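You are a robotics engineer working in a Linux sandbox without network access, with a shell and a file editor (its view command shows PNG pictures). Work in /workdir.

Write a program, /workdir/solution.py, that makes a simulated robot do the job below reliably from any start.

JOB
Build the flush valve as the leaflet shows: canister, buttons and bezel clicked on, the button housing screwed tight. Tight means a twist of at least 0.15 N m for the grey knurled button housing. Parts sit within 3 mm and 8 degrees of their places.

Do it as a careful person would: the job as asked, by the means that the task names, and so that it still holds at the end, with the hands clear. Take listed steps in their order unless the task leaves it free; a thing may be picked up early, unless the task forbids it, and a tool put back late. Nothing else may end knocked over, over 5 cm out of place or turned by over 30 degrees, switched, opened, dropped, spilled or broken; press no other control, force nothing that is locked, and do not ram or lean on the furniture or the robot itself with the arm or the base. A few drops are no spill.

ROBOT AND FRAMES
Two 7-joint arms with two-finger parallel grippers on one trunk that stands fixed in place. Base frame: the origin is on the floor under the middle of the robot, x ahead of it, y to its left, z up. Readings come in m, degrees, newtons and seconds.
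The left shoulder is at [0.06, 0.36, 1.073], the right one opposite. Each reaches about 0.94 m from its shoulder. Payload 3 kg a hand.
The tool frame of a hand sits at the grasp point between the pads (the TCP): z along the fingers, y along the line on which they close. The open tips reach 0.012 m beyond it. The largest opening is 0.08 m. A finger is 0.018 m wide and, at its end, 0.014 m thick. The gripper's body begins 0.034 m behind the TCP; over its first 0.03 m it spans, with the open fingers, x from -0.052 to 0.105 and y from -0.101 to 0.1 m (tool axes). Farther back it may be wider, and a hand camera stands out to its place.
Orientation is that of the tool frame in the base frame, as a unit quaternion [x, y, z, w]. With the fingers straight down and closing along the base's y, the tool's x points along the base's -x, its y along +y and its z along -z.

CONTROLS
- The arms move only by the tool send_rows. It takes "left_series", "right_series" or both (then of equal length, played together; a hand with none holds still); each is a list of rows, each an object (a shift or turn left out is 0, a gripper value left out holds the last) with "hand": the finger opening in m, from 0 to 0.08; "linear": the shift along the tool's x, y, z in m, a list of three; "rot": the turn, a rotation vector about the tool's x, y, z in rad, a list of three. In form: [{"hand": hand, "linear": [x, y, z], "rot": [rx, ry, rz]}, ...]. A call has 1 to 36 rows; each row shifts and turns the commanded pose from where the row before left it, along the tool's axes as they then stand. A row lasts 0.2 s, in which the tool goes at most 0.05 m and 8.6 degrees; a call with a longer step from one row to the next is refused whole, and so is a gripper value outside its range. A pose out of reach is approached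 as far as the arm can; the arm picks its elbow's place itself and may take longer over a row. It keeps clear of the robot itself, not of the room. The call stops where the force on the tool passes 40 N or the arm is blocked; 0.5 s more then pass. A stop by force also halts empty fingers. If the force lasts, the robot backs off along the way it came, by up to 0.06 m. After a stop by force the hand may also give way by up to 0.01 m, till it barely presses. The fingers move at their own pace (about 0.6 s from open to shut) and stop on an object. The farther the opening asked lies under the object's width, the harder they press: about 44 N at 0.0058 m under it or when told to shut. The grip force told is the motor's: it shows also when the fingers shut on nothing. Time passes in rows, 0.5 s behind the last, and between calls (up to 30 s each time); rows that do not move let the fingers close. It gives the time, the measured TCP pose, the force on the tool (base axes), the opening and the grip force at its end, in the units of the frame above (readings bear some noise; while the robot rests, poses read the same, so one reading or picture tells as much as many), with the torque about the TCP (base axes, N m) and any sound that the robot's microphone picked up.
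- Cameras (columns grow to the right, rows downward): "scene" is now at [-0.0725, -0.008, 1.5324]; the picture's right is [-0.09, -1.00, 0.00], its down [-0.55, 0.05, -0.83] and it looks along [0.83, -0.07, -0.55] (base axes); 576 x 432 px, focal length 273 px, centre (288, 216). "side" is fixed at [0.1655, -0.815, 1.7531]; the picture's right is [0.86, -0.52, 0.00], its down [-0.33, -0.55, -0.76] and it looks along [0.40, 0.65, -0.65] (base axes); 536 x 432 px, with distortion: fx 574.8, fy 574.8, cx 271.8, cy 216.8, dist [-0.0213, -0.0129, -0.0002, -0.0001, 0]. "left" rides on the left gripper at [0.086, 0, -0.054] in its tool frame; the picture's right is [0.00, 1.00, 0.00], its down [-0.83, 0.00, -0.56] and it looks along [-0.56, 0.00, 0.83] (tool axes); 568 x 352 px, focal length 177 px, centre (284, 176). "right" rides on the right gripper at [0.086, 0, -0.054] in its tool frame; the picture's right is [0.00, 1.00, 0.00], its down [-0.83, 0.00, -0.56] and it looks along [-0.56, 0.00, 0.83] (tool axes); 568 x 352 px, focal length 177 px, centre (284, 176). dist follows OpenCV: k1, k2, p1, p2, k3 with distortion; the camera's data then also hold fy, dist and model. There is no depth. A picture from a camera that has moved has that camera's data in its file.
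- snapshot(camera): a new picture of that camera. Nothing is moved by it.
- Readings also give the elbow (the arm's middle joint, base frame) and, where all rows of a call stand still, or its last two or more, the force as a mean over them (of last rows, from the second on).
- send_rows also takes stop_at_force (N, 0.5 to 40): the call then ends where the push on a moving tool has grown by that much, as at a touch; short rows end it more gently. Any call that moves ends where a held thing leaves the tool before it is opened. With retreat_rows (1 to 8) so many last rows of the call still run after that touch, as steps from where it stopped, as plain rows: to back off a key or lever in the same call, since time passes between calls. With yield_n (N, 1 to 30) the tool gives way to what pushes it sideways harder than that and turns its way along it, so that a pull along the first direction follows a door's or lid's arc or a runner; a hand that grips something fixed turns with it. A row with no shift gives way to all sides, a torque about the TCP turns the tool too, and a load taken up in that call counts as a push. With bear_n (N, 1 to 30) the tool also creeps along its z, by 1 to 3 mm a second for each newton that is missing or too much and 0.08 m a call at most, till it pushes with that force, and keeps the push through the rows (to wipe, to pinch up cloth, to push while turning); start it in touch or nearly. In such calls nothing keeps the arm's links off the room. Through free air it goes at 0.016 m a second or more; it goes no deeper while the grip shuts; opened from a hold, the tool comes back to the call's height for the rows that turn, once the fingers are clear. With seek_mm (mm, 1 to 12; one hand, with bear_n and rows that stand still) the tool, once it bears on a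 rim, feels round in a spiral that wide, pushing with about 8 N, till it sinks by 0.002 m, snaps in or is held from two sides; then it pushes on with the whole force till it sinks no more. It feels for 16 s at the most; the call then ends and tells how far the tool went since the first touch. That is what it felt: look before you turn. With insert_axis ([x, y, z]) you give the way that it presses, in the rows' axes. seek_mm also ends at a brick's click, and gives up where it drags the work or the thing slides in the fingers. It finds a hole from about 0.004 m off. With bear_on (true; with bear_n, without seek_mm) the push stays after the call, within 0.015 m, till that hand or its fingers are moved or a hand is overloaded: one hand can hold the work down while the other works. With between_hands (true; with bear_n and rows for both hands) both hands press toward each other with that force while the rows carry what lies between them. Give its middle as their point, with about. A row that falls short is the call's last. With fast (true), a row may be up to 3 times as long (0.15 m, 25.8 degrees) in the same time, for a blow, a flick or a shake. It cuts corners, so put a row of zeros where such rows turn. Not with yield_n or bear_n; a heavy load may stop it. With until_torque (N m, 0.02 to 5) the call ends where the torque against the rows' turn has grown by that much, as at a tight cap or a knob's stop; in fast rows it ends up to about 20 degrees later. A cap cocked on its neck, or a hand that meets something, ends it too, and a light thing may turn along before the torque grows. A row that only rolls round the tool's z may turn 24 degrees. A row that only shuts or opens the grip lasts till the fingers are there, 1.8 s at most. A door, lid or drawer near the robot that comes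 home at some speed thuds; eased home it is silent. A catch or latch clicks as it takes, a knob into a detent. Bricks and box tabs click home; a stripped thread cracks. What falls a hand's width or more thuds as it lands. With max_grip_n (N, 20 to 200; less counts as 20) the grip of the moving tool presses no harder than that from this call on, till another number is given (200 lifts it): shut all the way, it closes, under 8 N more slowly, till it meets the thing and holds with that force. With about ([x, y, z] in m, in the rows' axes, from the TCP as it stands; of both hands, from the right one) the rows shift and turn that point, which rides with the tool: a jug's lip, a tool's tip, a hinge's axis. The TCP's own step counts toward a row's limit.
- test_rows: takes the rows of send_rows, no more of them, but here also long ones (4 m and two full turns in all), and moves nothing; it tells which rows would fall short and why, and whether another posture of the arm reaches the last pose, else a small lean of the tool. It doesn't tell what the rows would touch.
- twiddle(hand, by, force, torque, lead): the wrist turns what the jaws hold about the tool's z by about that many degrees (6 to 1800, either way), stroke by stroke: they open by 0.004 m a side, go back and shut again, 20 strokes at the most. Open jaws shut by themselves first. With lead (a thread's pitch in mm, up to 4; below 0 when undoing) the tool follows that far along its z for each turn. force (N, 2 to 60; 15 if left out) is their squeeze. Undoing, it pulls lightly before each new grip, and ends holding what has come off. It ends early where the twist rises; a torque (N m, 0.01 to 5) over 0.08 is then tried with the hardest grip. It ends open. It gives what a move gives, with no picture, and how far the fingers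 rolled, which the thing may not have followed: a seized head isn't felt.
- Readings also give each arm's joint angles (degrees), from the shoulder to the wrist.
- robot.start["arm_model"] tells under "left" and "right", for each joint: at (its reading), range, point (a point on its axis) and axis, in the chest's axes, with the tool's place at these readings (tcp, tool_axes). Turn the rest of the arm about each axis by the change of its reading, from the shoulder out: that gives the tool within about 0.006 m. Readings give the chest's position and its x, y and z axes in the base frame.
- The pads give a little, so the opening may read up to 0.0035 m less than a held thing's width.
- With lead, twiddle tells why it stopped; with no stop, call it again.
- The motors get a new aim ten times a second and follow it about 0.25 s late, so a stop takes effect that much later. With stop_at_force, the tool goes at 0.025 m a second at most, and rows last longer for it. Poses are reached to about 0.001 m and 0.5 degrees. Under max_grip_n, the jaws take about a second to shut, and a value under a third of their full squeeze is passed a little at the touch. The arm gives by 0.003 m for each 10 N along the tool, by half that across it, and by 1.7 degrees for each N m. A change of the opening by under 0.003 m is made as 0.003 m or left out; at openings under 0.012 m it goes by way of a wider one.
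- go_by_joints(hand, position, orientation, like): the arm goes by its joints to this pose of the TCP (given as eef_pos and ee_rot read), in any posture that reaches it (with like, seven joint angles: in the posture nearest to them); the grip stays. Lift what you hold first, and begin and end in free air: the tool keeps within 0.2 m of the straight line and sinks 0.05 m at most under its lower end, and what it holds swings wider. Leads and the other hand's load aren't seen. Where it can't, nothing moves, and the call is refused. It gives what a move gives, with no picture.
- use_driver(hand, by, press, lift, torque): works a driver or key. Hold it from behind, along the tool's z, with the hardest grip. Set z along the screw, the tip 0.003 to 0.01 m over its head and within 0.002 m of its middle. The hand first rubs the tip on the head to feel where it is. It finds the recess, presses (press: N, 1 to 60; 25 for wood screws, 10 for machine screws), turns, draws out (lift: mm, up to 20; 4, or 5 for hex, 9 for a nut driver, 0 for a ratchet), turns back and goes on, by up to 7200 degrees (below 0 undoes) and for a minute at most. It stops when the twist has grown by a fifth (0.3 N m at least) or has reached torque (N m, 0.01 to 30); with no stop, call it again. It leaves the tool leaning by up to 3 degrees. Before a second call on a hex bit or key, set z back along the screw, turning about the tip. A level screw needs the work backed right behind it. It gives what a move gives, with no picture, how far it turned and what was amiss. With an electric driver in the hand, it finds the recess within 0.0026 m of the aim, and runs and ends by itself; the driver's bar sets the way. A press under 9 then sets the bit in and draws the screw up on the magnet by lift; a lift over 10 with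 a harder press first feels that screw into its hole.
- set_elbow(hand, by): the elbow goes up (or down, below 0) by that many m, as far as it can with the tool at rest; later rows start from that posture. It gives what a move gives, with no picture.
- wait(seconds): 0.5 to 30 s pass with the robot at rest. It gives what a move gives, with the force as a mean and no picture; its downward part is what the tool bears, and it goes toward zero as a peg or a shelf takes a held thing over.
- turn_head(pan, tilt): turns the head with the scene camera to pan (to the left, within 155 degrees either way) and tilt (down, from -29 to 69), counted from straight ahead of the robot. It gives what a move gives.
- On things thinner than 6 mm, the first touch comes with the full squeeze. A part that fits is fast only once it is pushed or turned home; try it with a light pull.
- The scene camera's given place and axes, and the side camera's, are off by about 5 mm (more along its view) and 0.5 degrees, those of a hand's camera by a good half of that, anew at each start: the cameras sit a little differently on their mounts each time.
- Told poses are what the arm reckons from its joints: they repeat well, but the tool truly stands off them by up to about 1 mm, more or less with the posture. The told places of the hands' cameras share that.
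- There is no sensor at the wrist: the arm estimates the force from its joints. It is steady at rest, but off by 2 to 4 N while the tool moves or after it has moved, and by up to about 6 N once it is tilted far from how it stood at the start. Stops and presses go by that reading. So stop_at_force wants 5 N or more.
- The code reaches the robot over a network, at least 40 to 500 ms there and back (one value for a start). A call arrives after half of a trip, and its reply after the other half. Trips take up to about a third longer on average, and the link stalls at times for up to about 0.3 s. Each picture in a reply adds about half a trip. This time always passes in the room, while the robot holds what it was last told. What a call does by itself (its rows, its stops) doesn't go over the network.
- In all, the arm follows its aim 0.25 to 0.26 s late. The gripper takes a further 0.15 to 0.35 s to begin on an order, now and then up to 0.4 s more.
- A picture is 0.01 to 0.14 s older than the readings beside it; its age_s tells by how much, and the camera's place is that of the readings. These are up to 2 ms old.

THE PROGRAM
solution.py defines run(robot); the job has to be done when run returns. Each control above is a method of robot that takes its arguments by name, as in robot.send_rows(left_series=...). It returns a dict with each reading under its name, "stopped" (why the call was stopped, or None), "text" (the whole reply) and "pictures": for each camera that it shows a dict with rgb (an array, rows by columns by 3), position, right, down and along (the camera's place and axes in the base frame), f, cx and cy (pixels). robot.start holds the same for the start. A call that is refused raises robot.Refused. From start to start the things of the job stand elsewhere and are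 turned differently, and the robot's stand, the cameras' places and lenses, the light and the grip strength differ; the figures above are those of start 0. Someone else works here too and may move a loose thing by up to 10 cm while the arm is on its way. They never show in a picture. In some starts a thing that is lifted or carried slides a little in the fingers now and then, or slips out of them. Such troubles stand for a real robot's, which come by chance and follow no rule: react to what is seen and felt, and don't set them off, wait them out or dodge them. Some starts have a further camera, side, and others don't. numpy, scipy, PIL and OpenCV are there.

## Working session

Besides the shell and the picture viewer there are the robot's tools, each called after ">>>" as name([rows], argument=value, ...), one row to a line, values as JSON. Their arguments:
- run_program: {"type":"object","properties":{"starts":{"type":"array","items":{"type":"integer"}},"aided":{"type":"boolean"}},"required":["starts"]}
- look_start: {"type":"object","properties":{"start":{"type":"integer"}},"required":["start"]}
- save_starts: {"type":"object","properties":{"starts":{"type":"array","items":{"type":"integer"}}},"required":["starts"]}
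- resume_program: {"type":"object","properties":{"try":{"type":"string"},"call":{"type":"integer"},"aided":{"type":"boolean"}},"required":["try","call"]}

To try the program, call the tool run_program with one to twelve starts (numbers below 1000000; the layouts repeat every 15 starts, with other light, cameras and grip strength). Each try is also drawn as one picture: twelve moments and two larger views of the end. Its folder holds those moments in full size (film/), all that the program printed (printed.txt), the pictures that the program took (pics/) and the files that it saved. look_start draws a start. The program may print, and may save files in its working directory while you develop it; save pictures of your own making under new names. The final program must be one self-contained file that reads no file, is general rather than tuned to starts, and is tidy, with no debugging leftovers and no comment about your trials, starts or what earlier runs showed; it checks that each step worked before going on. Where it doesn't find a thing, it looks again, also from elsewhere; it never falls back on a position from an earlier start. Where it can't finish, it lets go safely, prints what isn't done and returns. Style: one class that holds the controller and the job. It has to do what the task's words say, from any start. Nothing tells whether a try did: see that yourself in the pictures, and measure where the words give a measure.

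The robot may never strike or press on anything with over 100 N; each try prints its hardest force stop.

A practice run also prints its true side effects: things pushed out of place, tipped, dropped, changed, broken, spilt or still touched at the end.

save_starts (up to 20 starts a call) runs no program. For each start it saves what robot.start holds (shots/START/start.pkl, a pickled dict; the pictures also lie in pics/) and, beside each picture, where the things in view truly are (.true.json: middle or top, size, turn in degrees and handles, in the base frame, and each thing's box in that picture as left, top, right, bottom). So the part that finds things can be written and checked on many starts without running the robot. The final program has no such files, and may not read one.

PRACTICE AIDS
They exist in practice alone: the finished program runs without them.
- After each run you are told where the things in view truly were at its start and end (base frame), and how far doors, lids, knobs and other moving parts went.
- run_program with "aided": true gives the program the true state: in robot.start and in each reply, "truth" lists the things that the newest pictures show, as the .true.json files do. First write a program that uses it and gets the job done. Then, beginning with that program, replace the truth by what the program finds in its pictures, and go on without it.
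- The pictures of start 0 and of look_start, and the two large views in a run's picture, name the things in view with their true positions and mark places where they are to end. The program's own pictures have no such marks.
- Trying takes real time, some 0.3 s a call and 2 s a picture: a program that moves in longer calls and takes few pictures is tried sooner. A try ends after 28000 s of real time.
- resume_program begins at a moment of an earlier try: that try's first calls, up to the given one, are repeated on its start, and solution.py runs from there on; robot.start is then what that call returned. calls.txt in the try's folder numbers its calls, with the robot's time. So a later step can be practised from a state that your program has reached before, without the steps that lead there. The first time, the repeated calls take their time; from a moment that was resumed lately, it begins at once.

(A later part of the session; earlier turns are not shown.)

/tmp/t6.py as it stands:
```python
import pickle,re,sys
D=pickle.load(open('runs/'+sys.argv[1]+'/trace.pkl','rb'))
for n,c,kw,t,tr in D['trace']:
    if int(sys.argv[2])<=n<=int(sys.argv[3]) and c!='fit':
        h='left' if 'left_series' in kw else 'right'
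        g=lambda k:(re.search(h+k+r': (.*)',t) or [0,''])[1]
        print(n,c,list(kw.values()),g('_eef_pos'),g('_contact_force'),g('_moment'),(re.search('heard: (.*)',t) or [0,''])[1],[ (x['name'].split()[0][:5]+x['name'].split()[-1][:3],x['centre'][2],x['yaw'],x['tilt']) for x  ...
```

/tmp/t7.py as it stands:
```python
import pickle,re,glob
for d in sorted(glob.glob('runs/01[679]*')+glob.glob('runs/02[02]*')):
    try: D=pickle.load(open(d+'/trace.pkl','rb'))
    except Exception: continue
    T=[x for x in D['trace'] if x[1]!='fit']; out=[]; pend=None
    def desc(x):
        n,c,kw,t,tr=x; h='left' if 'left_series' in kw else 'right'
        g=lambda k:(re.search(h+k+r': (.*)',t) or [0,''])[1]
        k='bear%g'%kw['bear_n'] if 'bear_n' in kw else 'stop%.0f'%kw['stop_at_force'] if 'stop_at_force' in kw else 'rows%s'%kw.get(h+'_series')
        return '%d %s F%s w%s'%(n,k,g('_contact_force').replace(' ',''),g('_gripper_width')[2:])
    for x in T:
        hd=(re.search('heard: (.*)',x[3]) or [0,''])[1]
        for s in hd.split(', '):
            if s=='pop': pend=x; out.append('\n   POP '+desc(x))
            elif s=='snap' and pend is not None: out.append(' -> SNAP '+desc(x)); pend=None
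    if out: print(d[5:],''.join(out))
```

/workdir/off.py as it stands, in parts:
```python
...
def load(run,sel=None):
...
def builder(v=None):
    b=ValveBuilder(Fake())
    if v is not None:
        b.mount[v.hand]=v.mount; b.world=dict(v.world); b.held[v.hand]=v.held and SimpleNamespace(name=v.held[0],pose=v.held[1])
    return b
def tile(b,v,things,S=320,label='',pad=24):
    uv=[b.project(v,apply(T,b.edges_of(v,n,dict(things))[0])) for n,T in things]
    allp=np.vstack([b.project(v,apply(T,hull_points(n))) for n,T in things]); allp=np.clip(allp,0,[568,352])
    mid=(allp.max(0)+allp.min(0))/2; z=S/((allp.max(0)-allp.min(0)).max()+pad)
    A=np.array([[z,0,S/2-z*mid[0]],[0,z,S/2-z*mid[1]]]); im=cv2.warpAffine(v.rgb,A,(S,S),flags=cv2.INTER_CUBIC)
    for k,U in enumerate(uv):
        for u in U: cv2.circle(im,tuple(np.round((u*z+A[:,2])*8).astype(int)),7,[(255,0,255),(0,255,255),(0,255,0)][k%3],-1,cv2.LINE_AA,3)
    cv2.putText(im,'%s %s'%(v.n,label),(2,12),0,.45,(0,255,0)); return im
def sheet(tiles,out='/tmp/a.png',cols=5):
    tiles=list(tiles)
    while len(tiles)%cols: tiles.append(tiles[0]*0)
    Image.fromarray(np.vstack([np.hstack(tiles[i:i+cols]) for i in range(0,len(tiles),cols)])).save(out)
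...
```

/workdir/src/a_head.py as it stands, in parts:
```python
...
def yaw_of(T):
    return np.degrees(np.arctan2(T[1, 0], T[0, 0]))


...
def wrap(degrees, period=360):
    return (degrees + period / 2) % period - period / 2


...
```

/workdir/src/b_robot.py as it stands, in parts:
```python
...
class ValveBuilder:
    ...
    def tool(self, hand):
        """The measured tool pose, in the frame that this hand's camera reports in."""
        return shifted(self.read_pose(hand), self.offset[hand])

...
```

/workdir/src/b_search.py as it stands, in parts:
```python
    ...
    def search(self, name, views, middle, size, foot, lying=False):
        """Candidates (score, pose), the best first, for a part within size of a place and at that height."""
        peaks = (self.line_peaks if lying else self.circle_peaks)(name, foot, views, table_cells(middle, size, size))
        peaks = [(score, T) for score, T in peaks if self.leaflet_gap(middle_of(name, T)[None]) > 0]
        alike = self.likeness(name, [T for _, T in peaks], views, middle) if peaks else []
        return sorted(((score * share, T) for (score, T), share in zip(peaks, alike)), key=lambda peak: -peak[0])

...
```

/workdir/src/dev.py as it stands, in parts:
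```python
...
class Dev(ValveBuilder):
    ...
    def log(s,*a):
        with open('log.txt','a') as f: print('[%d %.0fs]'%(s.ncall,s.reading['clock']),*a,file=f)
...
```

```bash
cd /workdir && grep -n "heard\|click\|checkpoint\|note" runs/022_start147/log.txt | cut -c1-220 | tail -60
```

```text
7:[44 111s] == checkpoint survey
18:[64 182s] note moved washer [  0.   0. -12.] yaw 0
22:[66 184s] == checkpoint washer
38:[93 239s] == checkpoint tube
50:[113 285s] note moved float [  1.  -1. -42.] yaw 0
59:[115 288s] == checkpoint float
73:[139 341s] note moved ring [  0.   1. -21.] yaw 0
79:[141 344s] == checkpoint ring
93:[166 400s]   >> stopped in row 11 (left hand): the force on the tool changed by as muc {'heard': 'snap'}
94:[166 400s] click 28.0 [-0.8, 0.3, 3.4]
95:[168 405s] == checkpoint canister
102:[182 437s] note the pipe slipped out of the fingers
103:[182 437s] == checkpoint trouble
104:[183 440s] note moved pipe [ 24.   5. -42.] yaw 57
122:[190 456s] note found pipe [718.2 -17.9 769.4] yaw -61.3 tilt 97.2
141:[220 532s] == checkpoint pipe
155:[244 585s] note moved brace [ 0.  0. -6.] yaw 0
158:[246 587s] == checkpoint brace
164:[259 613s]   >> stopped in row 11 (left hand): the held thing left the tool; the comma {'heard': 'thud'}
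165:[259 613s] note the housing slipped out of the fingers
166:[259 613s] == checkpoint trouble
181:[268 633s] note found housing [636.5 158.3 740. ] yaw -123.8 tilt 0.0
193:[289 678s] == checkpoint screw
225:[340 796s] == checkpoint housing
238:[364 844s] == checkpoint green rod
253:[389 894s] == checkpoint blue rod
254:[389 894s] note no arm can take the small button where it is
255:[389 894s] == checkpoint trouble
718:[405 947s] note found small button [ 657.2 -215.1  740. ] yaw 0.0 tilt 0.0
720:[406 963s] note moved bezel [ 37. -76.   0.] yaw 2
732:[428 1004s]   >>  {'heard': 'snap'}
734:[430 1008s] == checkpoint small button
764:[455 1059s]   >> stopped in row 6 (right hand): the force on the tool changed by as muc {'heard': 'snap'}
765:[455 1059s] click 14.0 [3.5, 1.0, 2.2]
766:[457 1063s] == checkpoint large button
769:[463 1075s] note the bezel is not where it was
770:[463 1075s] == checkpoint trouble
781:[472 1095s] note found bezel [ 624.8 -316.   740. ] yaw -125.4 tilt 0.0
796:[497 1152s]   >> stopped in row 8 (right hand): the force on the tool changed by as muc {'heard': 'snap, pop'}
797:[497 1152s] click 18.0 [2.4, -0.6, 3.8]
799:[498 1154s] click 25.0 [2.2, 1.0, 0.8]
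801:[499 1158s] click 32.0 [2.3, -0.8, 4.7]
802:[499 1158s] note the bezel did not click
803:[499 1158s] == checkpoint trouble
805:[500 1163s] note the right arm stopped: stopped in row 20 (right hand): the force on the tool passed its limit at 41 N (the readings are from after the stop); the commanded pose is now the measured one
806:[500 1163s] == checkpoint trouble
808:[501 1165s] note the right arm stopped: stopped in row 3 (right hand): the force on the tool passed its limit at 48 N (the readings are from after the stop); the commanded pose is now the measured one
809:[501 1165s] == checkpoint trouble
811:[502 1167s] note the right arm stopped: stopped in row 3 (right hand): the force on the tool passed its limit at 42 N (the readings are from after the stop); the commanded pose is now the measured one
812:[502 1167s] == checkpoint trouble
814:[503 1168s] note the right arm stopped: stopped in row 3 (right hand): the force on the tool passed its limit at 50 N (the readings are from after the stop); the commanded pose is now the measured one
815:[503 1168s] == checkpoint trouble
817:[504 1170s] note the right arm stopped: stopped in row 3 (right hand): the force on the tool passed its limit at 45 N (the readings are from after the stop); the commanded pose is now the measured one
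818:[504 1170s] == checkpoint trouble
820:[505 1172s] note the right arm stopped: stopped in row 2 (right hand): the force on the tool passed its limit at 58 N (the readings are from after the stop); the commanded pose is now the measured one
821:[505 1172s] == checkpoint trouble
```

```bash
cd /workdir && python /tmp/t7.py; python /tmp/t6.py 022_start147 490 501 canister housing bezel seat | cut -c1-330
```

```text
017_start105 
   POP 251 bear8 F[0.6,-2.1,7.3] w0474 -> SNAP 254 rows3 F[0.0,-0.5,-0.8] w0605
   POP 270 bear8 F[1.7,-0.3,8.2] w0474 -> SNAP 273 rows3 F[0.2,-0.8,-0.6] w0603
   POP 438 stop18 F[-0.3,0.9,3.3] w0545
017_start111 
   POP 243 bear8 F[0.7,0.9,7.5] w0473 -> SNAP 247 rows3 F[0.9,1.6,-1.5] w0602
   POP 261 bear8 F[1.9,-0.2,8.7] w0473 -> SNAP 264 rows3 F[0.4,2.4,-0.6] w0605
017_start114 
   POP 260 bear8 F[1.6,-0.1,8.6] w0474 -> SNAP 264 rows3 F[1.8,0.6,-0.4] w0604
   POP 280 bear8 F[1.7,1.3,8.5] w0474 -> SNAP 282 rows3 F[0.0,0.0,0.3] w0604
   POP 310 rows3 F[2.9,-1.0,5.1] w0472 -> SNAP 312 rows3 F[1.5,0.8,1.2] w0602
017_start118 
   POP 229 bear8 F[0.6,0.0,6.9] w0473 -> SNAP 232 rows3 F[0.8,0.1,-0.8] w0602
   POP 246 bear8 F[-1.2,1.3,9.0] w0473 -> SNAP 249 rows3 F[0.0,0.7,-0.1] w0602
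019_start120 
   POP 265 bear8 F[-0.8,-1.1,7.4] w0474 -> SNAP 269 rows3 F[0.8,-1.0,0.7] w0604
019_start122 
   POP 271 bear8 F[1.0,-2.1,7.8] w0474 -> SNAP 275 rows3 F[1.8,-0.8,-2.9] w0603
019_start123 
   POP 247 bear8 F[0.1,1.9,7.8] w0475 -> SNAP 249 rows3 F[0.3,1.5,-0.2] w0603
019_start124 
   POP 310 stop10 F[-1.4,0.7,5.5] w0473 -> SNAP 315 rows3 F[-0.2,-1.3,0.1] w0602
   POP 329 bear8 F[-2.2,0.7,8.0] w0473 -> SNAP 333 rows3 F[0.5,-0.8,0.4] w0602
019_start126 
   POP 305 bear8 F[0.6,-0.7,7.8] w0473 -> SNAP 308 rows3 F[0.9,0.9,-0.9] w0603
019_start127 
   POP 293 bear8 F[-4.6,0.3,8.3] w0471 -> SNAP 297 rows3 F[-1.7,-2.7,0.5] w0601
019_start129 
   POP 264 bear8 F[-0.3,-0.8,7.5] w0475 -> SNAP 266 rows3 F[-0.2,-0.6,0.0] w0605
   POP 282 bear8 F[0.4,-0.5,9.1] w0473 -> SNAP 285 rows3 F[0.4,-1.6,1.2] w0605
022_start141 
   POP 314 bear8 F[0.7,2.7,7.6] w0475 -> SNAP 317 rows3 F[1.9,0.6,-1.3] w0605
   POP 635 stop14 F[-1.7,-0.5,-0.7] w0227 -> SNAP 636 stop21 F[-1.8,-0.3,-0.3] w0227
022_start142 
   POP 484 stop18 F[1.6,1.1,1.5] w0546 -> SNAP 485 stop25 F[2.1,-0.3,3.3] w0546
022_start145 
   POP 281 bear8 F[-0.4,1.6,7.7] w0477 -> SNAP 319 bear28 F[-0.7,1.5,26.6] w0474
022_start147 
   POP 497 stop18 F[2.4,-0.6,3.8] w0536
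022_start148 
   POP 262 bear8 F[-0.1,0.9,7.1] w0473 -> SNAP 265 rows3 F[-1.4,1.8,-1.3] w0603
490 snapshot ['right']     [('valvesea', 0.782, -126.0, 0), ('bluecan', 0.832, -130.0, 0), ('greyhou', 0.891, -119.0, 0), ('chrombez', 0.963, -119.0, 0)]
491 send_rows [5] [0.7102, 0.0198, 0.961] [2.0, 0.4, 0.1] [0.01, 0.16, -0.03]  [('valvesea', 0.782, -126.0, 0), ('bluecan', 0.832, -130.0, 0), ('greyhou', 0.891, -119.0, 0), ('chrombez', 0.953, -118.0, 0)]
492 send_rows [7] [0.7099, 0.0189, 0.9615] [2.1, 0.7, 0.3] [0.04, 0.31, 0.0]  [('valvesea', 0.782, -126.0, 0), ('bluecan', 0.832, -130.0, 0), ('greyhou', 0.891, -119.0, 0), ('chrombez', 0.954, -118.0, 0)]
493 send_rows [6] [0.7101, 0.02, 0.9614] [2.0, 1.0, 0.4] [-0.1, 0.21, -0.03]  [('valvesea', 0.782, -126.0, 0), ('bluecan', 0.832, -130.0, 0), ('greyhou', 0.891, -119.0, 0), ('chrombez', 0.953, -118.0, 0)]
494 send_rows [6] [0.7098, 0.0192, 0.9609] [2.5, 0.3, 0.2] [-0.02, 0.25, -0.03]  [('valvesea', 0.782, -126.0, 0), ('bluecan', 0.832, -130.0, 0), ('greyhou', 0.891, -119.0, 0), ('chrombez', 0.953, -118.0, 0)]
495 send_rows [8, 9] [0.71, 0.0198, 0.9512] [1.3, -0.5, 0.2] [0.09, 0.14, 0.0]  [('valvesea', 0.782, -126.0, 0), ('bluecan', 0.832, -130.0, 0), ('greyhou', 0.891, -119.0, 0), ('chrombez', 0.943, -118.0, 0)]
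496 send_rows [13, 9] [0.7102, 0.0195, 0.9207] [1.5, -1.2, 8.4] [0.05, 0.48, 0.02]  [('valvesea', 0.782, -126.0, 0), ('bluecan', 0.832, -130.0, 0), ('greyhou', 0.891, -119.0, 0), ('chrombez', 0.913, -118.0, 0)]
497 send_rows [14, np.float64(18.0)] [0.7105, 0.0195, 0.9208] [2.4, -0.6, 3.8] [0.07, 0.18, -0.06] snap, pop [('valvesea', 0.782, -126.0, 0), ('bluecan', 0.833, -130.0, 0), ('greyhou', 0.892, -119.0, 0), ('chrombez', 0.913, -118.0, 0)]
498 send_rows [14, np.float64(25.0)] [0.7105, 0.0199, 0.9195] [2.2, 1.0, 0.8] [-0.05, 0.3, -0.11]  [('valvesea', 0.782, -126.0, 0), ('bluecan', 0.832, -130.0, 0), ('greyhou', 0.891, -119.0, 0), ('chrombez', 0.912, -119.0, 0)]
499 send_rows [14, np.float64(32.0)] [0.7109, 0.0194, 0.9207] [2.3, -0.8, 4.7] [0.13, 0.2, -0.06]  [('valvesea', 0.782, -126.0, 0), ('bluecan', 0.833, -130.0, 0), ('greyhou', 0.892, -119.0, 0), ('chrombez', 0.913, -119.0, 0)]
500 send_rows [27] [0.6006, -0.1019, 0.9343] [2.4, -1.0, 2.6] [-0.09, 0.16, -0.13]  [('valvesea', 0.808, 171.0, 38), ('bluecan', 0.875, -150.0, 41), ('greyhou', 0.919, -136.0, 41), ('chrombez', 0.934, -136.0, 41)]
501 send_rows [10] [0.6039, -0.1022, 0.9319] [3.8, 0.2, 0.5] [0.07, -0.09, -0.2]  [('valvesea', 0.807, 171.0, 35), ('bluecan', 0.876, -151.0, 42), ('greyhou', 0.92, -137.0, 42), ('chrombez', 0.936, -136.0, 42)]
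```

```bash
cd /workdir && ls runs/022_start147 runs/017_start105; python - <<'E'
import pickle,re
for run,a,b in (('022_start147',496,499),('017_start105',436,450),('022_start142',483,488),('022_start141',633,638)):
    D=pickle.load(open('runs/'+run+'/trace.pkl','rb')); print(run)
    for n,c,kw,t,tr in D['trace']:
        if a<=n<=b and c!='fit':
            h='left' if 'left_series' in kw else 'right'
            g=lambda k:(re.search(h+k+r': (.*)',t) or [0,''])[1]
            print(n,list(kw.values()),g('_eef_pos'),g('_contact_force'),(re.search('heard: (.*)',t) or [0,''])[1],' '.join('%s %s %s'%(x['name'].split()[0][:3]+x['name'].split()[-1][:3],x['foot_top_z'][0],x['tilt']) for x in tr or [] if any(k in x['name'] for k in ('seat','canister','housing','button','rod'))))
D=pickle.load(open('runs/022_start147/trace.pkl','rb'))
for n,c,kw,t,tr in D['trace']:
    if n==497 and c!='fit': print(t[:1500]); print(tr[0])
E
```

```text
runs/017_start105:
calls.txt
film
film.png
log.txt
pics
printed.txt
solution.py
state_123.pkl
state_148.pkl
state_176.pkl
state_203.pkl
state_228.pkl
state_28.pkl
state_305.pkl
state_338.pkl
state_364.pkl
state_389.pkl
state_415.pkl
state_44.pkl
state_70.pkl
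state_99.pkl
trace.pkl

runs/022_start147:
calls.txt
film
film.png
log.txt
pics
printed.txt
solution.py
state_115.pkl
state_141.pkl
state_168.pkl
state_182.pkl
state_220.pkl
state_246.pkl
state_259.pkl
state_289.pkl
state_340.pkl
state_364.pkl
state_389.pkl
state_430.pkl
state_44.pkl
state_457.pkl
state_463.pkl
state_499.pkl
state_500.pkl
state_501.pkl
state_502.pkl
state_503.pkl
state_504.pkl
state_505.pkl
state_66.pkl
state_93.pkl
trace.pkl
022_start147
496 [13, 9] [0.7102, 0.0195, 0.9207] [1.5, -1.2, 8.4]  valsea 0.74 0 blucan 0.776 0 grehou 0.871 0 larbut 0.916 0 smabut 0.916 0 chrbez 0.896 0
497 [14, np.float64(18.0)] [0.7105, 0.0195, 0.9208] [2.4, -0.6, 3.8] snap, pop valsea 0.74 0 blucan 0.777 0 grehou 0.872 0 larbut 0.917 0 smabut 0.917 0 chrbez 0.896 0
498 [14, np.float64(25.0)] [0.7105, 0.0199, 0.9195] [2.2, 1.0, 0.8]  valsea 0.74 0 blucan 0.776 0 grehou 0.871 0 larbut 0.916 0 smabut 0.916 0 chrbez 0.895 0
499 [14, np.float64(32.0)] [0.7109, 0.0194, 0.9207] [2.3, -0.8, 4.7]  valsea 0.74 0 blucan 0.777 0 grehou 0.872 0 larbut 0.917 0 smabut 0.917 0 chrbez 0.896 0
017_start105
436 [8, 9] [0.7305, 0.0041, 0.9516] [-0.2, 0.0, -0.3]  valsea 0.74 0 blurod 0.895 0 grerod 0.895 0 blucan 0.776 0 grehou 0.871 0 larbut 0.916 0 smabut 0.916 0 chrbez 0.927 1
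437 [13, 9] [0.7306, 0.0045, 0.9208] [-1.1, 1.0, 7.1]  valsea 0.74 0 blurod 0.895 0 grerod 0.895 0 blucan 0.776 0 grehou 0.871 0 larbut 0.916 0 smabut 0.916 0 chrbez 0.896 0
438 [14, np.float64(18.0)] [0.7319, 0.004, 0.9211] [-0.3, 0.9, 3.3] snap, pop valsea 0.74 0 blurod 0.896 1 grerod 0.896 1 blucan 0.777 1 grehou 0.872 1 larbut 0.917 1 smabut 0.917 1 chrbez 0.896 1
439 [14, np.float64(25.0)] [0.7319, 0.0037, 0.9197] [0.7, -0.5, 1.0]  valsea 0.74 0 blurod 0.895 1 grerod 0.895 1 blucan 0.776 1 grehou 0.871 1 larbut 0.916 1 smabut 0.916 1 chrbez 0.895 1
440 [14, np.float64(32.0)] [0.7322, 0.0043, 0.9205] [0.9, 0.0, 3.5]  valsea 0.74 0 blurod 0.896 1 grerod 0.896 1 blucan 0.777 1 grehou 0.872 1 larbut 0.917 1 smabut 0.917 1 chrbez 0.896 1
022_start142
483 [13, 9] [0.7544, -0.0074, 0.9212] [1.3, 1.9, 4.4]  valsea 0.74 0 blurod 0.895 0 blucan 0.776 0 grehou 0.871 0 larbut 0.916 0 smabut 0.916 0 chrbez 0.896 0
484 [14, np.float64(18.0)] [0.7539, -0.0077, 0.92] [1.6, 1.1, 1.5] snap, pop valsea 0.74 0 blurod 0.895 0 blucan 0.776 0 grehou 0.871 0 larbut 0.916 0 smabut 0.916 0 chrbez 0.895 0
485 [14, np.float64(25.0)] [0.7549, -0.0077, 0.9199] [2.1, -0.3, 3.3] snap valsea 0.74 0 blurod 0.895 0 blucan 0.776 0 grehou 0.871 0 larbut 0.916 0 smabut 0.916 0 chrbez 0.895 0
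486 [3] [0.7547, -0.0077, 0.919] [2.4, 1.2, 0.2]  valsea 0.74 0 blurod 0.895 0 blucan 0.776 0 grehou 0.871 0 larbut 0.916 0 smabut 0.916 0 chrbez 0.895 0
487 [5] [0.7543, -0.0076, 0.9595] [2.7, 0.4, 2.0]  valsea 0.74 0 blurod 0.895 0 blucan 0.776 0 grehou 0.871 0 larbut 0.916 0 smabut 0.916 0 chrbez 0.895 0
488 [12] [0.5412, -0.4192, 0.9946] [2.0, 0.6, 2.2]  valsea 0.74 0 blurod 0.895 0 blucan 0.776 0 grehou 0.871 0 larbut 0.916 0 smabut 0.916 0 chrbez 0.895 0
022_start141
633 [7, 11] [0.7486, 0.0295, 0.9343] [-0.6, -0.5, -0.6]  valsea 0.74 0 blurod 0.895 0 grerod 0.895 0 blucan 0.776 0 grehou 0.871 0 larbut 0.918 0 smabut 0.916 0 chrbez 0.74 0
634 [3, 11] [0.7495, 0.03, 0.9332] [-1.8, -0.8, 5.1]  valsea 0.74 0 blurod 0.895 1 grerod 0.895 0 blucan 0.776 0 grehou 0.871 0 larbut 0.917 0 smabut 0.916 0 chrbez 0.74 0
635 [14, np.float64(14.0)] [0.7497, 0.0298, 0.932] [-1.7, -0.5, -0.7] snap, pop valsea 0.74 0 blurod 0.895 0 grerod 0.895 0 blucan 0.776 0 grehou 0.871 0 larbut 0.916 0 smabut 0.916 0 chrbez 0.74 0
636 [14, np.float64(21.0)] [0.7496, 0.0299, 0.932] [-1.8, -0.3, -0.3] snap valsea 0.74 0 blurod 0.895 1 grerod 0.895 0 blucan 0.776 0 grehou 0.871 0 larbut 0.916 1 smabut 0.916 0 chrbez 0.74 0
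637 [3] [0.7495, 0.0299, 0.9316] [-1.4, -0.2, -1.4]  valsea 0.74 0 blurod 0.895 0 grerod 0.895 0 blucan 0.776 0 grehou 0.871 0 larbut 0.916 0 smabut 0.916 0 chrbez 0.74 0
638 [5] [0.7494, 0.0294, 0.9616] [0.2, -0.4, -0.1]  valsea 0.74 0 blurod 0.895 0 grerod 0.895 0 blucan 0.776 0 grehou 0.871 0 larbut 0.916 0 smabut 0.916 0 chrbez 0.74 0
clock: 1151.7
left_eef_pos: [0.5387, 0.4186, 0.9935]
left_ee_rot: [-0.062, 0.998, -0.002, 0.001]
left_contact_force: [-0.2, 0.7, 1.5]
left_moment: [-0.14, 0.04, 0.08]
left_gripper_width: 0.0601
left_grasp_force: 0.0
left_joint angles: [-32.2, -5.8, 25.1, 137.1, 3.5, 48.1, -2.5]
left_elbow: [0.114, 0.3528, 1.3949]
right_eef_pos: [0.7105, 0.0195, 0.9208]
right_ee_rot: [-0.36, 0.933, 0.001, 0.002]
right_contact_force: [2.4, -0.6, 3.8]
right_moment: [0.07, 0.18, -0.06]
right_gripper_width: 0.0536
right_grasp_force: 43.5
right_joint angles: [11.3, 50.1, 28.7, 70.5, -23.9, 64.8, -1.0]
right_elbow: [0.336, -0.265, 1.22]
right joints allow a turn about the tool's z of: [130.0, -220.0]
chest position: [-0.0002, 0.0002, 1.0731]
chest axes: [[1.0, 0.0, 0.0001], [0.0, 1.0, 0.0], [-0.0001, 0.0, 1.0]]
head pan, tilt: [0.9, 42.3]
heard: snap, pop
stopped in row 8 (right hand): the force on the tool changed by as much as was asked; the commanded pose now lies on the row's line, as far along as the tool got
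{'name': 'valve seat', 'centre': [0.701, 0.008, 0.782], 'size': [0.124, 0.094, 0.085], 'yaw': -126.0, 'tilt': 0, 'foot_top_z': [0.74, 0.825]}
```

```bash
cd /workdir && cat runs/*/log.txt | grep -o "'heard': '[^']*'" | sort | uniq -c; grep -l "'pop, snap'" runs/*/log.txt; cat runs/022_start147/printed.txt | cut -c1-200 | tail -20; grep -n "click\|down\|heard\|checkpoint\|note" runs/022_start144/log.txt | cut -c1-200 | sed -n 12,45p
```

```text
     22 'heard': 'pop'
     93 'heard': 'snap'
      4 'heard': 'snap, pop'
      3 'heard': 'thud'
      1 'heard': 'thud, thud'
pipe: the pipe slipped out of the fingers
housing: the housing slipped out of the fingers
small button: no arm can take the small button where it is
bezel: the bezel is not where it was
bezel: the bezel did not click
bezel: the right arm stopped: stopped in row 20 (right hand): the force on the tool passed its limit at 41 N (the readings are from after the stop); the commanded pose is now the measured one
bezel: the right arm stopped: stopped in row 3 (right hand): the force on the tool passed its limit at 48 N (the readings are from after the stop); the commanded pose is now the measured one
bezel: the right arm stopped: stopped in row 3 (right hand): the force on the tool passed its limit at 42 N (the readings are from after the stop); the commanded pose is now the measured one
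bezel: the right arm stopped: stopped in row 3 (right hand): the force on the tool passed its limit at 50 N (the readings are from after the stop); the commanded pose is now the measured one
bezel: the right arm stopped: stopped in row 3 (right hand): the force on the tool passed its limit at 45 N (the readings are from after the stop); the commanded pose is now the measured one
bezel: the right arm stopped: stopped in row 2 (right hand): the force on the tool passed its limit at 58 N (the readings are from after the stop); the commanded pose is now the measured one
in persist
    raise Trouble(f'giving up on the {name}')
<run_path>.Trouble: giving up on the bezel

111:[170 359s] == checkpoint ring
123:[193 404s] down  [-1.39 -0.64  0.57] 0.24 [1.9, 1.1, 4.5] 32.4
125:[194 408s] click 28.0 [-0.2, 1.3, 2.7]
127:[195 411s] click 31.5 [-0.1, 0.8, 1.3]
128:[196 414s] click 35.0 [-2.1, 4.3, 33.7]
129:[196 414s] note the canister did not click
130:[196 414s] == checkpoint trouble
143:[226 480s] down  [-0.42 -0.4   1.79] 0.07 [0.7, 0.0, 5.3] 32.099999999999994
144:[227 483s]   >> stopped in row 12 (right hand): the force on the tool changed by as mu {'heard': 'snap'}
145:[227 483s] click 28.0 [0.3, -0.5, 1.9]
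146:[229 487s] == checkpoint canister
161:[253 532s] down  [ 0.35 -0.18 -1.34] 0.19 [-0.3, -2.1, 3.9] 29.3
164:[256 535s] == checkpoint pipe
176:[279 578s] down  [0.59 0.28 0.97] 0.28 [1.9, 1.8, 5.8] 44.2
179:[282 582s] == checkpoint brace
190:[303 618s] down  [ 0.48 -0.27  0.89] 0.04 [1.2, 1.5, 4.8] 47.300000000000004
191:[303 618s] == checkpoint screw
223:[355 726s] == checkpoint housing
264:[389 793s] down  [ 0.63 -0.82  3.49] 0.19 [2.9, -1.2, 1.9] 9.1
269:[398 804s] note the green rod has not ended in its place
270:[398 804s] == checkpoint trouble
```

```bash
cd /workdir && cat > /tmp/t8.py <<'E'
import pickle,re,sys
D=pickle.load(open('runs/'+sys.argv[1]+'/trace.pkl','rb'))
for n,c,kw,t,tr in D['trace']:
    if int(sys.argv[2])<=n<=int(sys.argv[3]) and c!='fit':
        h='left' if 'left_series' in kw or kw.get('camera')=='left' else 'right'
        g=lambda k:(re.search(h+k+r': (.*)',t) or [0,''])[1].replace(' ','')
        print(n,c[:4],[float(v) if not isinstance(v,str) else v for v in kw.values()],g('_eef_pos'),g('_contact_force'),g('_gripper_width'),(re.search('heard: (.*)',t) or [0,''])[1],' '.join('%s %s,%s,%s y%g t%g;'%(x['name'].split()[0][:3]+x['name'].split()[-1][:3],*['%.0f'%(1000*v) for v in (*x['centre'][:2],x['foot_top_z'][0])],x['yaw'],x['tilt']) for x in tr or [] if any(k in x['name'] for k in sys.argv[4:])))
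E
python /tmp/t8.py 022_start144 189 200 seat canister tube | cut -c1-260;  python /tmp/t8.py 022_start144 224 229 seat canister tube | cut -c1-260; sed -n 112,128p runs/022_start144/log.txt | cut -c1-200
```

```text
189 send [7.0] [0.7255,-0.0008,0.9908] [0.2,0.5,-0.6] 0.0324  valsea 717,-14,740 y-127 t0; blatub 726,-2,782 y-75 t0; blucan 725,-1,888 y-122 t0;
190 send [7.0] [0.7254,-0.0008,0.9911] [0.4,0.2,-0.5] 0.0324  valsea 717,-14,740 y-127 t0; blatub 726,-2,782 y-75 t0; blucan 725,-1,888 y-122 t0;
191 send [6.0, 12.0] [0.7258,-0.0009,0.9817] [0.0,0.2,-0.3] 0.0324  valsea 717,-14,740 y-127 t0; blatub 726,-2,782 y-75 t0; blucan 725,-1,879 y-122 t0;
192 send [36.0, 12.0] [0.7245,-0.0017,0.879] [1.8,1.2,4.8] 0.0324  valsea 717,-14,740 y-127 t0; blatub 725,-2,782 y-75 t1; blucan 724,-2,776 y-122 t0;
193 send [1.0, 12.0] [0.7245,-0.0017,0.879] [1.9,1.1,4.5] 0.0324  valsea 717,-14,740 y-127 t0; blatub 725,-2,782 y-75 t1; blucan 724,-2,776 y-122 t0;
194 send [14.0, 28.0] [0.7248,-0.002,0.8789] [-0.2,1.3,2.7] 0.0322  valsea 717,-14,740 y-127 t0; blatub 725,-2,782 y-74 t1; blucan 723,-2,776 y-122 t0;
195 send [14.0, 31.5] [0.7248,-0.0014,0.8777] [-0.1,0.8,1.3] 0.0322  valsea 717,-14,740 y-127 t0; blatub 725,-1,782 y-75 t1; blucan 723,-1,776 y-123 t0;
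196 send [14.0, 35.0] [0.7245,-0.0018,0.8758] [-2.1,4.3,33.7] 0.0322  valsea 717,-13,740 y-127 t0; blatub 725,-2,782 y-74 t1; blucan 723,-2,776 y-123 t0;
197 send [26.0] [0.6589,0.1214,0.8391] [-3.5,2.6,20.0] 0.0322  valsea 715,-13,740 y-126 t0; blatub 725,-1,782 y-73 t0; blucan 658,122,740 y-122 t0;
198 send [3.0, 7.0] [0.6598,0.1201,0.8391] [-3.9,4.7,18.9] 0.0322  valsea 715,-13,740 y-126 t0; blatub 725,-1,782 y-73 t0; blucan 658,121,740 y-121 t1;
199 send [3.0] [0.6598,0.1199,0.8391] [1.0,0.3,-0.5] 0.0452  valsea 715,-13,740 y-126 t0; blatub 725,-1,782 y-73 t0; blucan 658,121,740 y-122 t0;
200 send [5.0] [0.6592,0.1196,0.8633] [0.2,-0.3,-0.7] 0.0452  valsea 715,-13,740 y-126 t0; blatub 725,-1,782 y-73 t0; blucan 658,121,740 y-122 t0;
224 send [6.0, 12.0] [0.7242,-0.0011,0.9811] [1.9,-0.4,-1.3] 0.0322  valsea 715,-13,740 y-126 t0; blatub 725,-1,782 y-73 t0; blucan 724,-1,878 y-134 t0;
225 send [36.0, 12.0] [0.7235,-0.0016,0.8799] [0.4,0.0,5.5] 0.0321  valsea 715,-13,740 y-126 t0; blatub 724,-1,782 y-73 t0; blucan 724,-1,777 y-134 t1;
226 send [1.0, 12.0] [0.7236,-0.0016,0.8799] [0.7,0.0,5.3] 0.0321  valsea 715,-13,740 y-126 t0; blatub 724,-1,782 y-73 t0; blucan 724,-1,777 y-134 t1;
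227 send [14.0, 28.0] [0.7257,-0.0005,0.8773] [0.3,-0.5,1.9] 0.032 snap valsea 716,-13,740 y-126 t0; blatub 725,-1,782 y-73 t0; blucan 725,0,776 y-135 t0;
228 send [3.0] [0.7257,-0.0006,0.8769] [2.0,-0.1,0.7] 0.045  valsea 716,-13,740 y-126 t0; blatub 725,-1,782 y-73 t0; blucan 725,-1,776 y-135 t0;
229 send [5.0] [0.7252,-0.0004,0.912] [1.6,-1.5,0.8] 0.045  valsea 716,-13,740 y-126 t0; blatub 725,-1,782 y-73 t0; blucan 725,-1,776 y-135 t0;
[170 359s] ===== canister left pitch 5 5 rolls 0 5 drop 0 
[176 369s]     fit ['canister']  3 d [ 0.06 -0.18 -0.85] r [ 0.  0. -0.] share 0.69
[179 374s]    settle [ 0.2  -0.01  0.83]
[180 376s] grip 32.4 34.2 [-0.1, 0.2, 0.5]
[187 387s]     fit ['seat', 'washer', 'tube', 'float', 'ring']  3 d [-0.02 -0.05  0.57] r [ 0.   -0.    0.19] share 0.70
[187 387s]     fit ['tube']  3 d [-0.66  0.42 -0.01] r [ 0.  0. -0.] share 0.65
[187 387s]     fit ['canister'] H 3 d [ 0.38 -0.41 -0.19] r [ 0.03  0.26 -0.01] share 0.77
[188 389s]    settle [ 0.45  0.4  -0.13]
[189 391s]    settle [ 0.45  0.3  -0.13]
[190 393s]    settle [0.35 0.3  0.17]
[191 395s] entry False [ -0.3    0.2  103.27] 0.35 [0.0, 0.2, -0.3] 32.4
[193 404s] down  [-1.39 -0.64  0.57] 0.24 [1.9, 1.1, 4.5] 32.4
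[194 408s]   >> stopped in row 12 (left hand): the force on the tool changed by as muc 
[194 408s] click 28.0 [-0.2, 1.3, 2.7]
[195 411s]   >> stopped in row 13 (left hand): the force on the tool changed by as muc 
[195 411s] click 31.5 [-0.1, 0.8, 1.3]
[196 414s] click 35.0 [-2.1, 4.3, 33.7]
```

```bash
cd /workdir && sed -n 224,275p runs/022_start144/log.txt | cut -c1-170; cat runs/02[02]*/log.txt runs/019*/log.txt | grep -o "click [0-9.]* " | sort | uniq -c
```

```text
[355 726s] ===== green rod right pitch 30 30 rolls 0 1 drop 4 
[362 740s]     fit ['green rod']  3 d [ 0.11  0.29 -0.44] r [-0.01 -0.25 -0.01] share 0.68
[365 745s]    settle [ 0.29 -0.49 -0.57]
[366 747s]    settle [ 0.09 -0.59  0.43]
[367 749s]    settle [ 0.29  0.71 -0.37]
[368 751s]    settle [-0.21 -0.69 -0.27]
[369 753s] grip 8.8 33.5 [1.1, -0.9, 0.8]
[376 764s]     fit ['seat', 'washer', 'tube', 'float', 'ring', 'canister', 'pipe', 'brace', 'housing']  3 d [-0.37 -0.4   1.19] r [ 0.    0.   -0.37] share 0.38
[376 764s]     fit ['seat', 'washer', 'tube', 'float', 'ring', 'canister', 'pipe', 'brace', 'housing']  3 d [0.21 0.02 0.  ] r [ 0.    0.   -0.16] share 0.26
[376 764s]     fit ['seat', 'washer', 'tube', 'float', 'ring', 'canister', 'pipe', 'brace', 'housing']  3 d [-0.   0.1  0. ] r [0.   0.   0.31] share 0.27
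[376 764s]     fit ['seat', 'washer', 'tube', 'float', 'ring', 'canister', 'pipe', 'brace', 'housing']  3 d [-0.08  0.04 -0.  ] r [0.   0.   0.96] share 0.40
[376 764s]     fit ['seat', 'washer', 'tube', 'float', 'ring', 'canister', 'pipe', 'brace', 'housing']  3 d [ 0.24 -0.07  0.  ] r [ 0.    0.   -0.52] share 0.25
[376 764s]     fit ['seat', 'washer', 'tube', 'float', 'ring', 'canister', 'pipe', 'brace', 'housing']  3 d [0.33 0.16 0.  ] r [0.   0.   0.02] share 0.26
[376 764s]     fit ['seat', 'washer', 'tube', 'float', 'ring', 'canister', 'pipe', 'brace', 'housing']  0 d [0. 0. 0.] r [0. 0. 0.] share 0.00
[376 764s]     fit ['seat', 'washer', 'tube', 'float', 'ring', 'canister', 'pipe', 'brace', 'housing']  0 d [0. 0. 0.] r [0. 0. 0.] share 0.00
[376 764s]     fit ['seat', 'washer', 'tube', 'float', 'ring', 'canister', 'pipe', 'brace', 'housing']  3 d [ 0.06  0.28 -0.  ] r [ 0.   -0.    0.06] share 0.21
[376 764s]     fit ['seat', 'washer', 'tube', 'float', 'ring', 'canister', 'pipe', 'brace', 'housing']  3 d [-0.02  0.2   0.  ] r [ 0. -0. -0.] share 0.20
[376 764s]     fit ['seat', 'washer', 'tube', 'float', 'ring', 'canister', 'pipe', 'brace', 'housing']  3 d [-0.33 -0.14  0.  ] r [ 0.   0.  -0.2] share 0.21
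[376 764s]     fit ['seat', 'washer', 'tube', 'float', 'ring', 'canister', 'pipe', 'brace', 'housing']  3 d [-0.92  0.27  0.  ] r [-0.   -0.    1.67] share 0.12
[376 764s]     fit ['seat', 'washer', 'tube', 'float', 'ring', 'canister', 'pipe', 'brace', 'housing']  3 d [-0.01  0.21  0.  ] r [ 0.    0.   -0.01] share 0.18
[376 764s]     fit ['seat', 'washer', 'tube', 'float', 'ring', 'canister', 'pipe', 'brace', 'housing']  3 d [-0.15  0.26 -0.  ] r [ 0.   -0.    0.05] share 0.17
[376 764s]     fit ['seat', 'washer', 'tube', 'float', 'ring', 'canister', 'pipe', 'brace', 'housing']  3 d [-0.19  0.09  0.27] r [0.   0.   0.33] share 0.45
[376 764s]     fit ['housing']  3 d [ 0.43 -0.19  0.53] r [ 0.   -0.    2.03] share 0.49
[376 764s]     fit ['green rod'] H 3 d [-0.12 -0.01 -0.15] r [-0.01 -0.03  0.01] share 1.00
[377 770s]    settle [-0.73 -0.1   0.09]
[378 772s]    settle [ 0.07 -0.2   0.29]
[379 774s]   >> stopped in row 8 (right hand): the force on the tool changed by as muc 
[379 774s] entry True [ 0.38  0.24 16.19] 0.16 [1.6, 0.3, 0.9] 8.8
[380 776s]    settle [ 0.05  0.25 -0.2 ]
[381 778s]   >> stopped in row 9 (right hand): the force on the tool changed by as muc 
[381 778s] entry True [ 0.79  0.53 16.29] 0.19 [0.5, -0.9, 0.8] 8.8
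[382 780s]    settle [ 0.14 -0.01 -0.6 ]
[383 782s]   >> stopped in row 7 (right hand): the force on the tool changed by as muc 
[383 782s] entry True [-0.5   0.58 15.99] 0.41 [1.3, -1.1, 0.8] 8.8
[384 783s]    settle [-0.05  0.09  0.2 ]
[385 786s]   >> stopped in row 7 (right hand): the force on the tool changed by as muc 
[385 786s] entry True [-0.48 -0.86 16.19] 0.08 [0.1, -0.9, 1.0] 9.1
[386 787s]    settle [ 0.05  0.87 -0.5 ]
[387 789s]    settle [-0.05  0.27 -0.2 ]
[388 792s] entry False [ 0.32 -0.82  9.99] 0.19 [4.3, -1.0, 1.8] 9.1
[389 793s] down  [ 0.63 -0.82  3.49] 0.19 [2.9, -1.2, 1.9] 9.1
[392 797s]     fit ['green rod']  1 d [0.03 0.03 0.35] r [-0.08  0.06  0.  ] share 0.22
[392 797s] truth green rod [720. -12. 895.] yaw -37.0 tilt 0.0;
[398 804s]     fit ['green rod']  3 d [ 0.18 -0.77  0.63] r [ 0.69 -0.07  0.  ] share 0.36
[398 804s] truth green rod [720. -12. 895.] yaw -37.0 tilt 0.0;
[398 804s] note the green rod has not ended in its place
[398 804s] == checkpoint trouble
[406 820s]     fit ['large button']  4 d [ 0.53  0.2  -0.04] r [-0. -0.  0.] share 0.64
[406 820s]     fit ['green rod']  3 d [-1.94 -0.17 -0.  ] r [-0. -0.  0.] share 0.36
[406 820s]     fit ['green rod']  3 d [-0.29 -2.52  0.01] r [-0.  0.  0.] share 0.26
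[406 820s]     fit ['green rod']  3 d [ 0.28 -0.98  0.01] r [ 0.  0. -0.] share 0.22
[406 820s]     fit ['green rod']  3 d [-1.41 -2.69  0.01] r [0. 0. 0.] share 0.29
      8 click 14.0 
     11 click 18.0 
      1 click 21.0 
      2 click 25.0 
     18 click 28.0 
      1 click 31.5 
      1 click 32.0 
      1 click 35.0 
```

```bash
cd /workdir && cat > /tmp/f1.py <<'E'
exec(open('/workdir/off.py').read())
V,tr=load('022_start144',lambda i,n:370<=n<=398); tiles=[]
F=[(n,kw) for n,c,kw,_,_ in tr if c=='fit' and 370<=n<=398]
for n,kw in (F[0],F[-5],F[-4],F[-1]):
    for k in kw['views']:
        v=V[k]; b=builder(v); b.mount=kw['mount']; b.world=kw['world']; h=kw['held'][v.hand]; b.held[v.hand]=h and SimpleNamespace(name=h[0],pose=h[1])
        th=[(nm,v.tool@T if kw['kw'].get('in_hand') else T) for nm,T in kw['out'][0].items()]
        tiles.append(tile(b,v,th,450,label=list(kw['things'])[-1]+' %.2f'%kw['out'][1]))
sheet(tiles[:3]+tiles[6:],'/tmp/a.png',3)
E
python /tmp/f1.py
```

```text
(no output)
```

View /tmp/a.png

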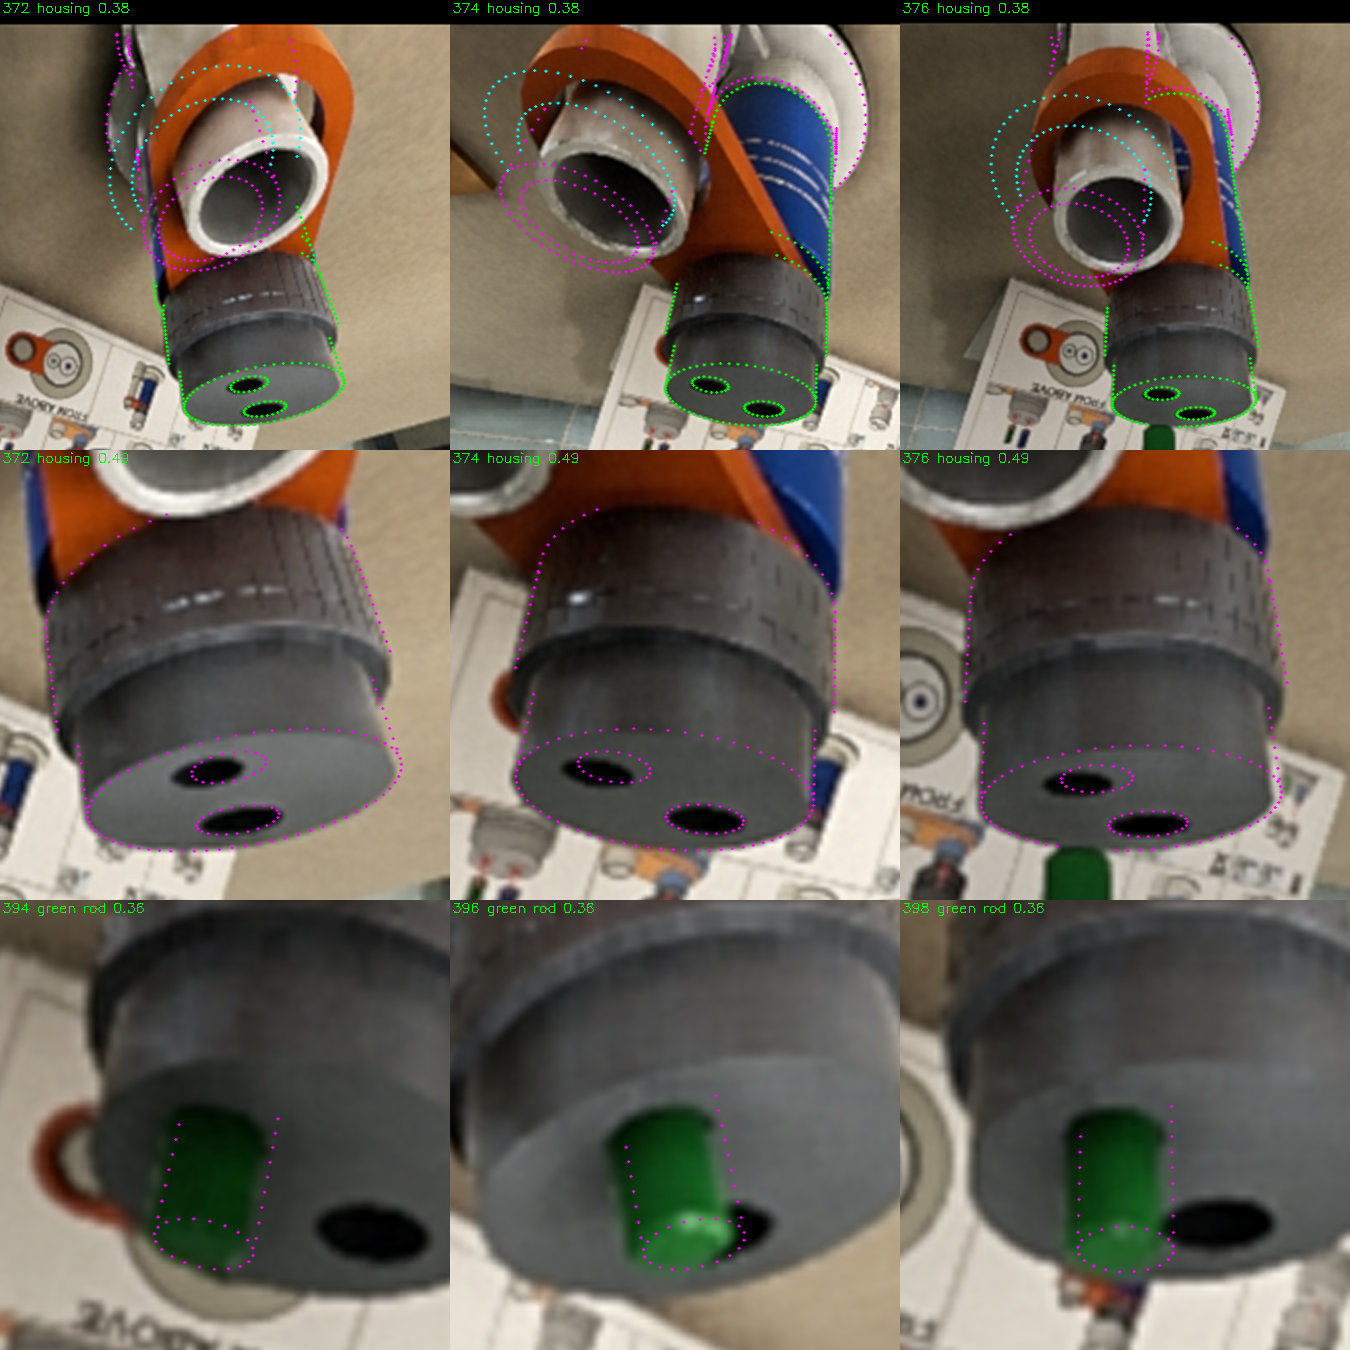

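```bash
cd /workdir && cat > /tmp/f2.py <<'E'
exec(open('/workdir/off.py').read())
for d in sorted(glob.glob('runs/022*')):
    L=open(d+'/log.txt').read()
    n=int(re.search(r'\[(\d+) \d+s\] == checkpoint housing',L).group(1)); m=int(re.search(r'\[(\d+) \d+s\] == checkpoint screw',L).group(1))
    S=pickle.load(open(d+'/state_%d.pkl'%n,'rb')); S0=pickle.load(open(d+'/state_%d.pkl'%m,'rb'))
    y=lambda S,k,n:yaw_of(S[k][n])
    print(d[-3:],'turned %.0f'%S['turned'],'seat turned %.0f'%wrap(y(S,'truth','seat')-y(S0,'truth','seat')),'belief-true: seat %.0f housing %.0f'%(wrap(y(S,'world','seat')-y(S,'truth','seat')),wrap(y(S,'world','housing')-y(S,'truth','housing'))),'true hou-seat %.0f'%wrap(y(S,'truth','housing')-y(S,'truth','seat')),'pos err',(S['world']['housing']-S['truth']['housing'])[:3,3]*1000)
    print('    ',' '.join('%s:%s'%(a,b) for a,b in re.findall(r'twist \d+ .*turned (\d+) \[.*?\] \[.*?, .*?, (.*?)\]',L) if int(a)>690))
E
python /tmp/f2.py
```

```text
141 turned 743 seat turned -4 belief-true: seat 2 housing -1 true hou-seat 10 pos err [ 0.96 -0.37 -1.67]
     710:0.04 714:0.1 718:0.08 722:0.03 726:0.08 730:-0.02 734:0.11 736:0.16 739:0.16 741:0.36 743:0.44
142 turned 748 seat turned -4 belief-true: seat 4 housing -3 true hou-seat 8 pos err [-1.62  0.31 -0.62]
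     710:-0.05 714:-0.07 718:-0.01 722:0.12 726:0.05 730:0.14 734:0.02 736:0.2 739:-0.03 741:-0.01 744:0.21 746:0.45 748:0.46
143 turned 748 seat turned -4 belief-true: seat 4 housing -2 true hou-seat 8 pos err [-0.46 -0.66 -2.31]
     710:-0.01 714:-0.04 718:-0.09 722:0.0 726:0.11 730:0.23 734:0.18 736:0.15 739:0.22 741:0.05 744:0.17 746:0.48 748:0.55
144 turned 743 seat turned -2 belief-true: seat 2 housing -0 true hou-seat 9 pos err [-1.03  0.44 -1.2 ]
     710:-0.04 714:-0.14 718:-0.02 722:0.1 726:0.22 730:0.24 733:0.2 736:0.15 739:0.21 741:0.28 743:0.6
145 turned 762 seat turned -2 belief-true: seat 1 housing -1 true hou-seat -10 pos err [-1.44 -1.79 -0.88]
     710:-0.09 714:-0.06 718:0.0 722:-0.02 726:-0.03 730:0.02 732:0.06 735:0.1 737:0.1 740:0.09 743:-0.01 745:-0.02 747:0.15 750:0.22 752:0.17 755:0.21 757:0.2 760:0.34 762:0.57
146 turned 743 seat turned -2 belief-true: seat 1 housing -1 true hou-seat 10 pos err [-0.12  3.35 -0.59]
     710:-0.03 714:0.06 718:0.06 722:-0.01 726:0.1 730:0.22 734:0.04 736:0.16 739:0.27 741:0.32 743:0.49
147 turned 746 seat turned -3 belief-true: seat 3 housing -1 true hou-seat 7 pos err [-1.    2.16  0.04]
     710:0.07 714:0.02 718:0.03 722:0.07 726:0.02 730:0.2 734:0.17 736:0.18 739:0.14 741:0.19 744:0.33 746:0.43
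148 turned 746 seat turned -1 belief-true: seat -0 housing -1 true hou-seat 6 pos err [-1.11 -0.82 -0.58]
     710:0.07 714:-0.01 718:0.12 722:0.1 726:0.06 730:0.04 734:0.22 737:0.1 739:0.28 741:0.33 744:0.2 746:0.3
```

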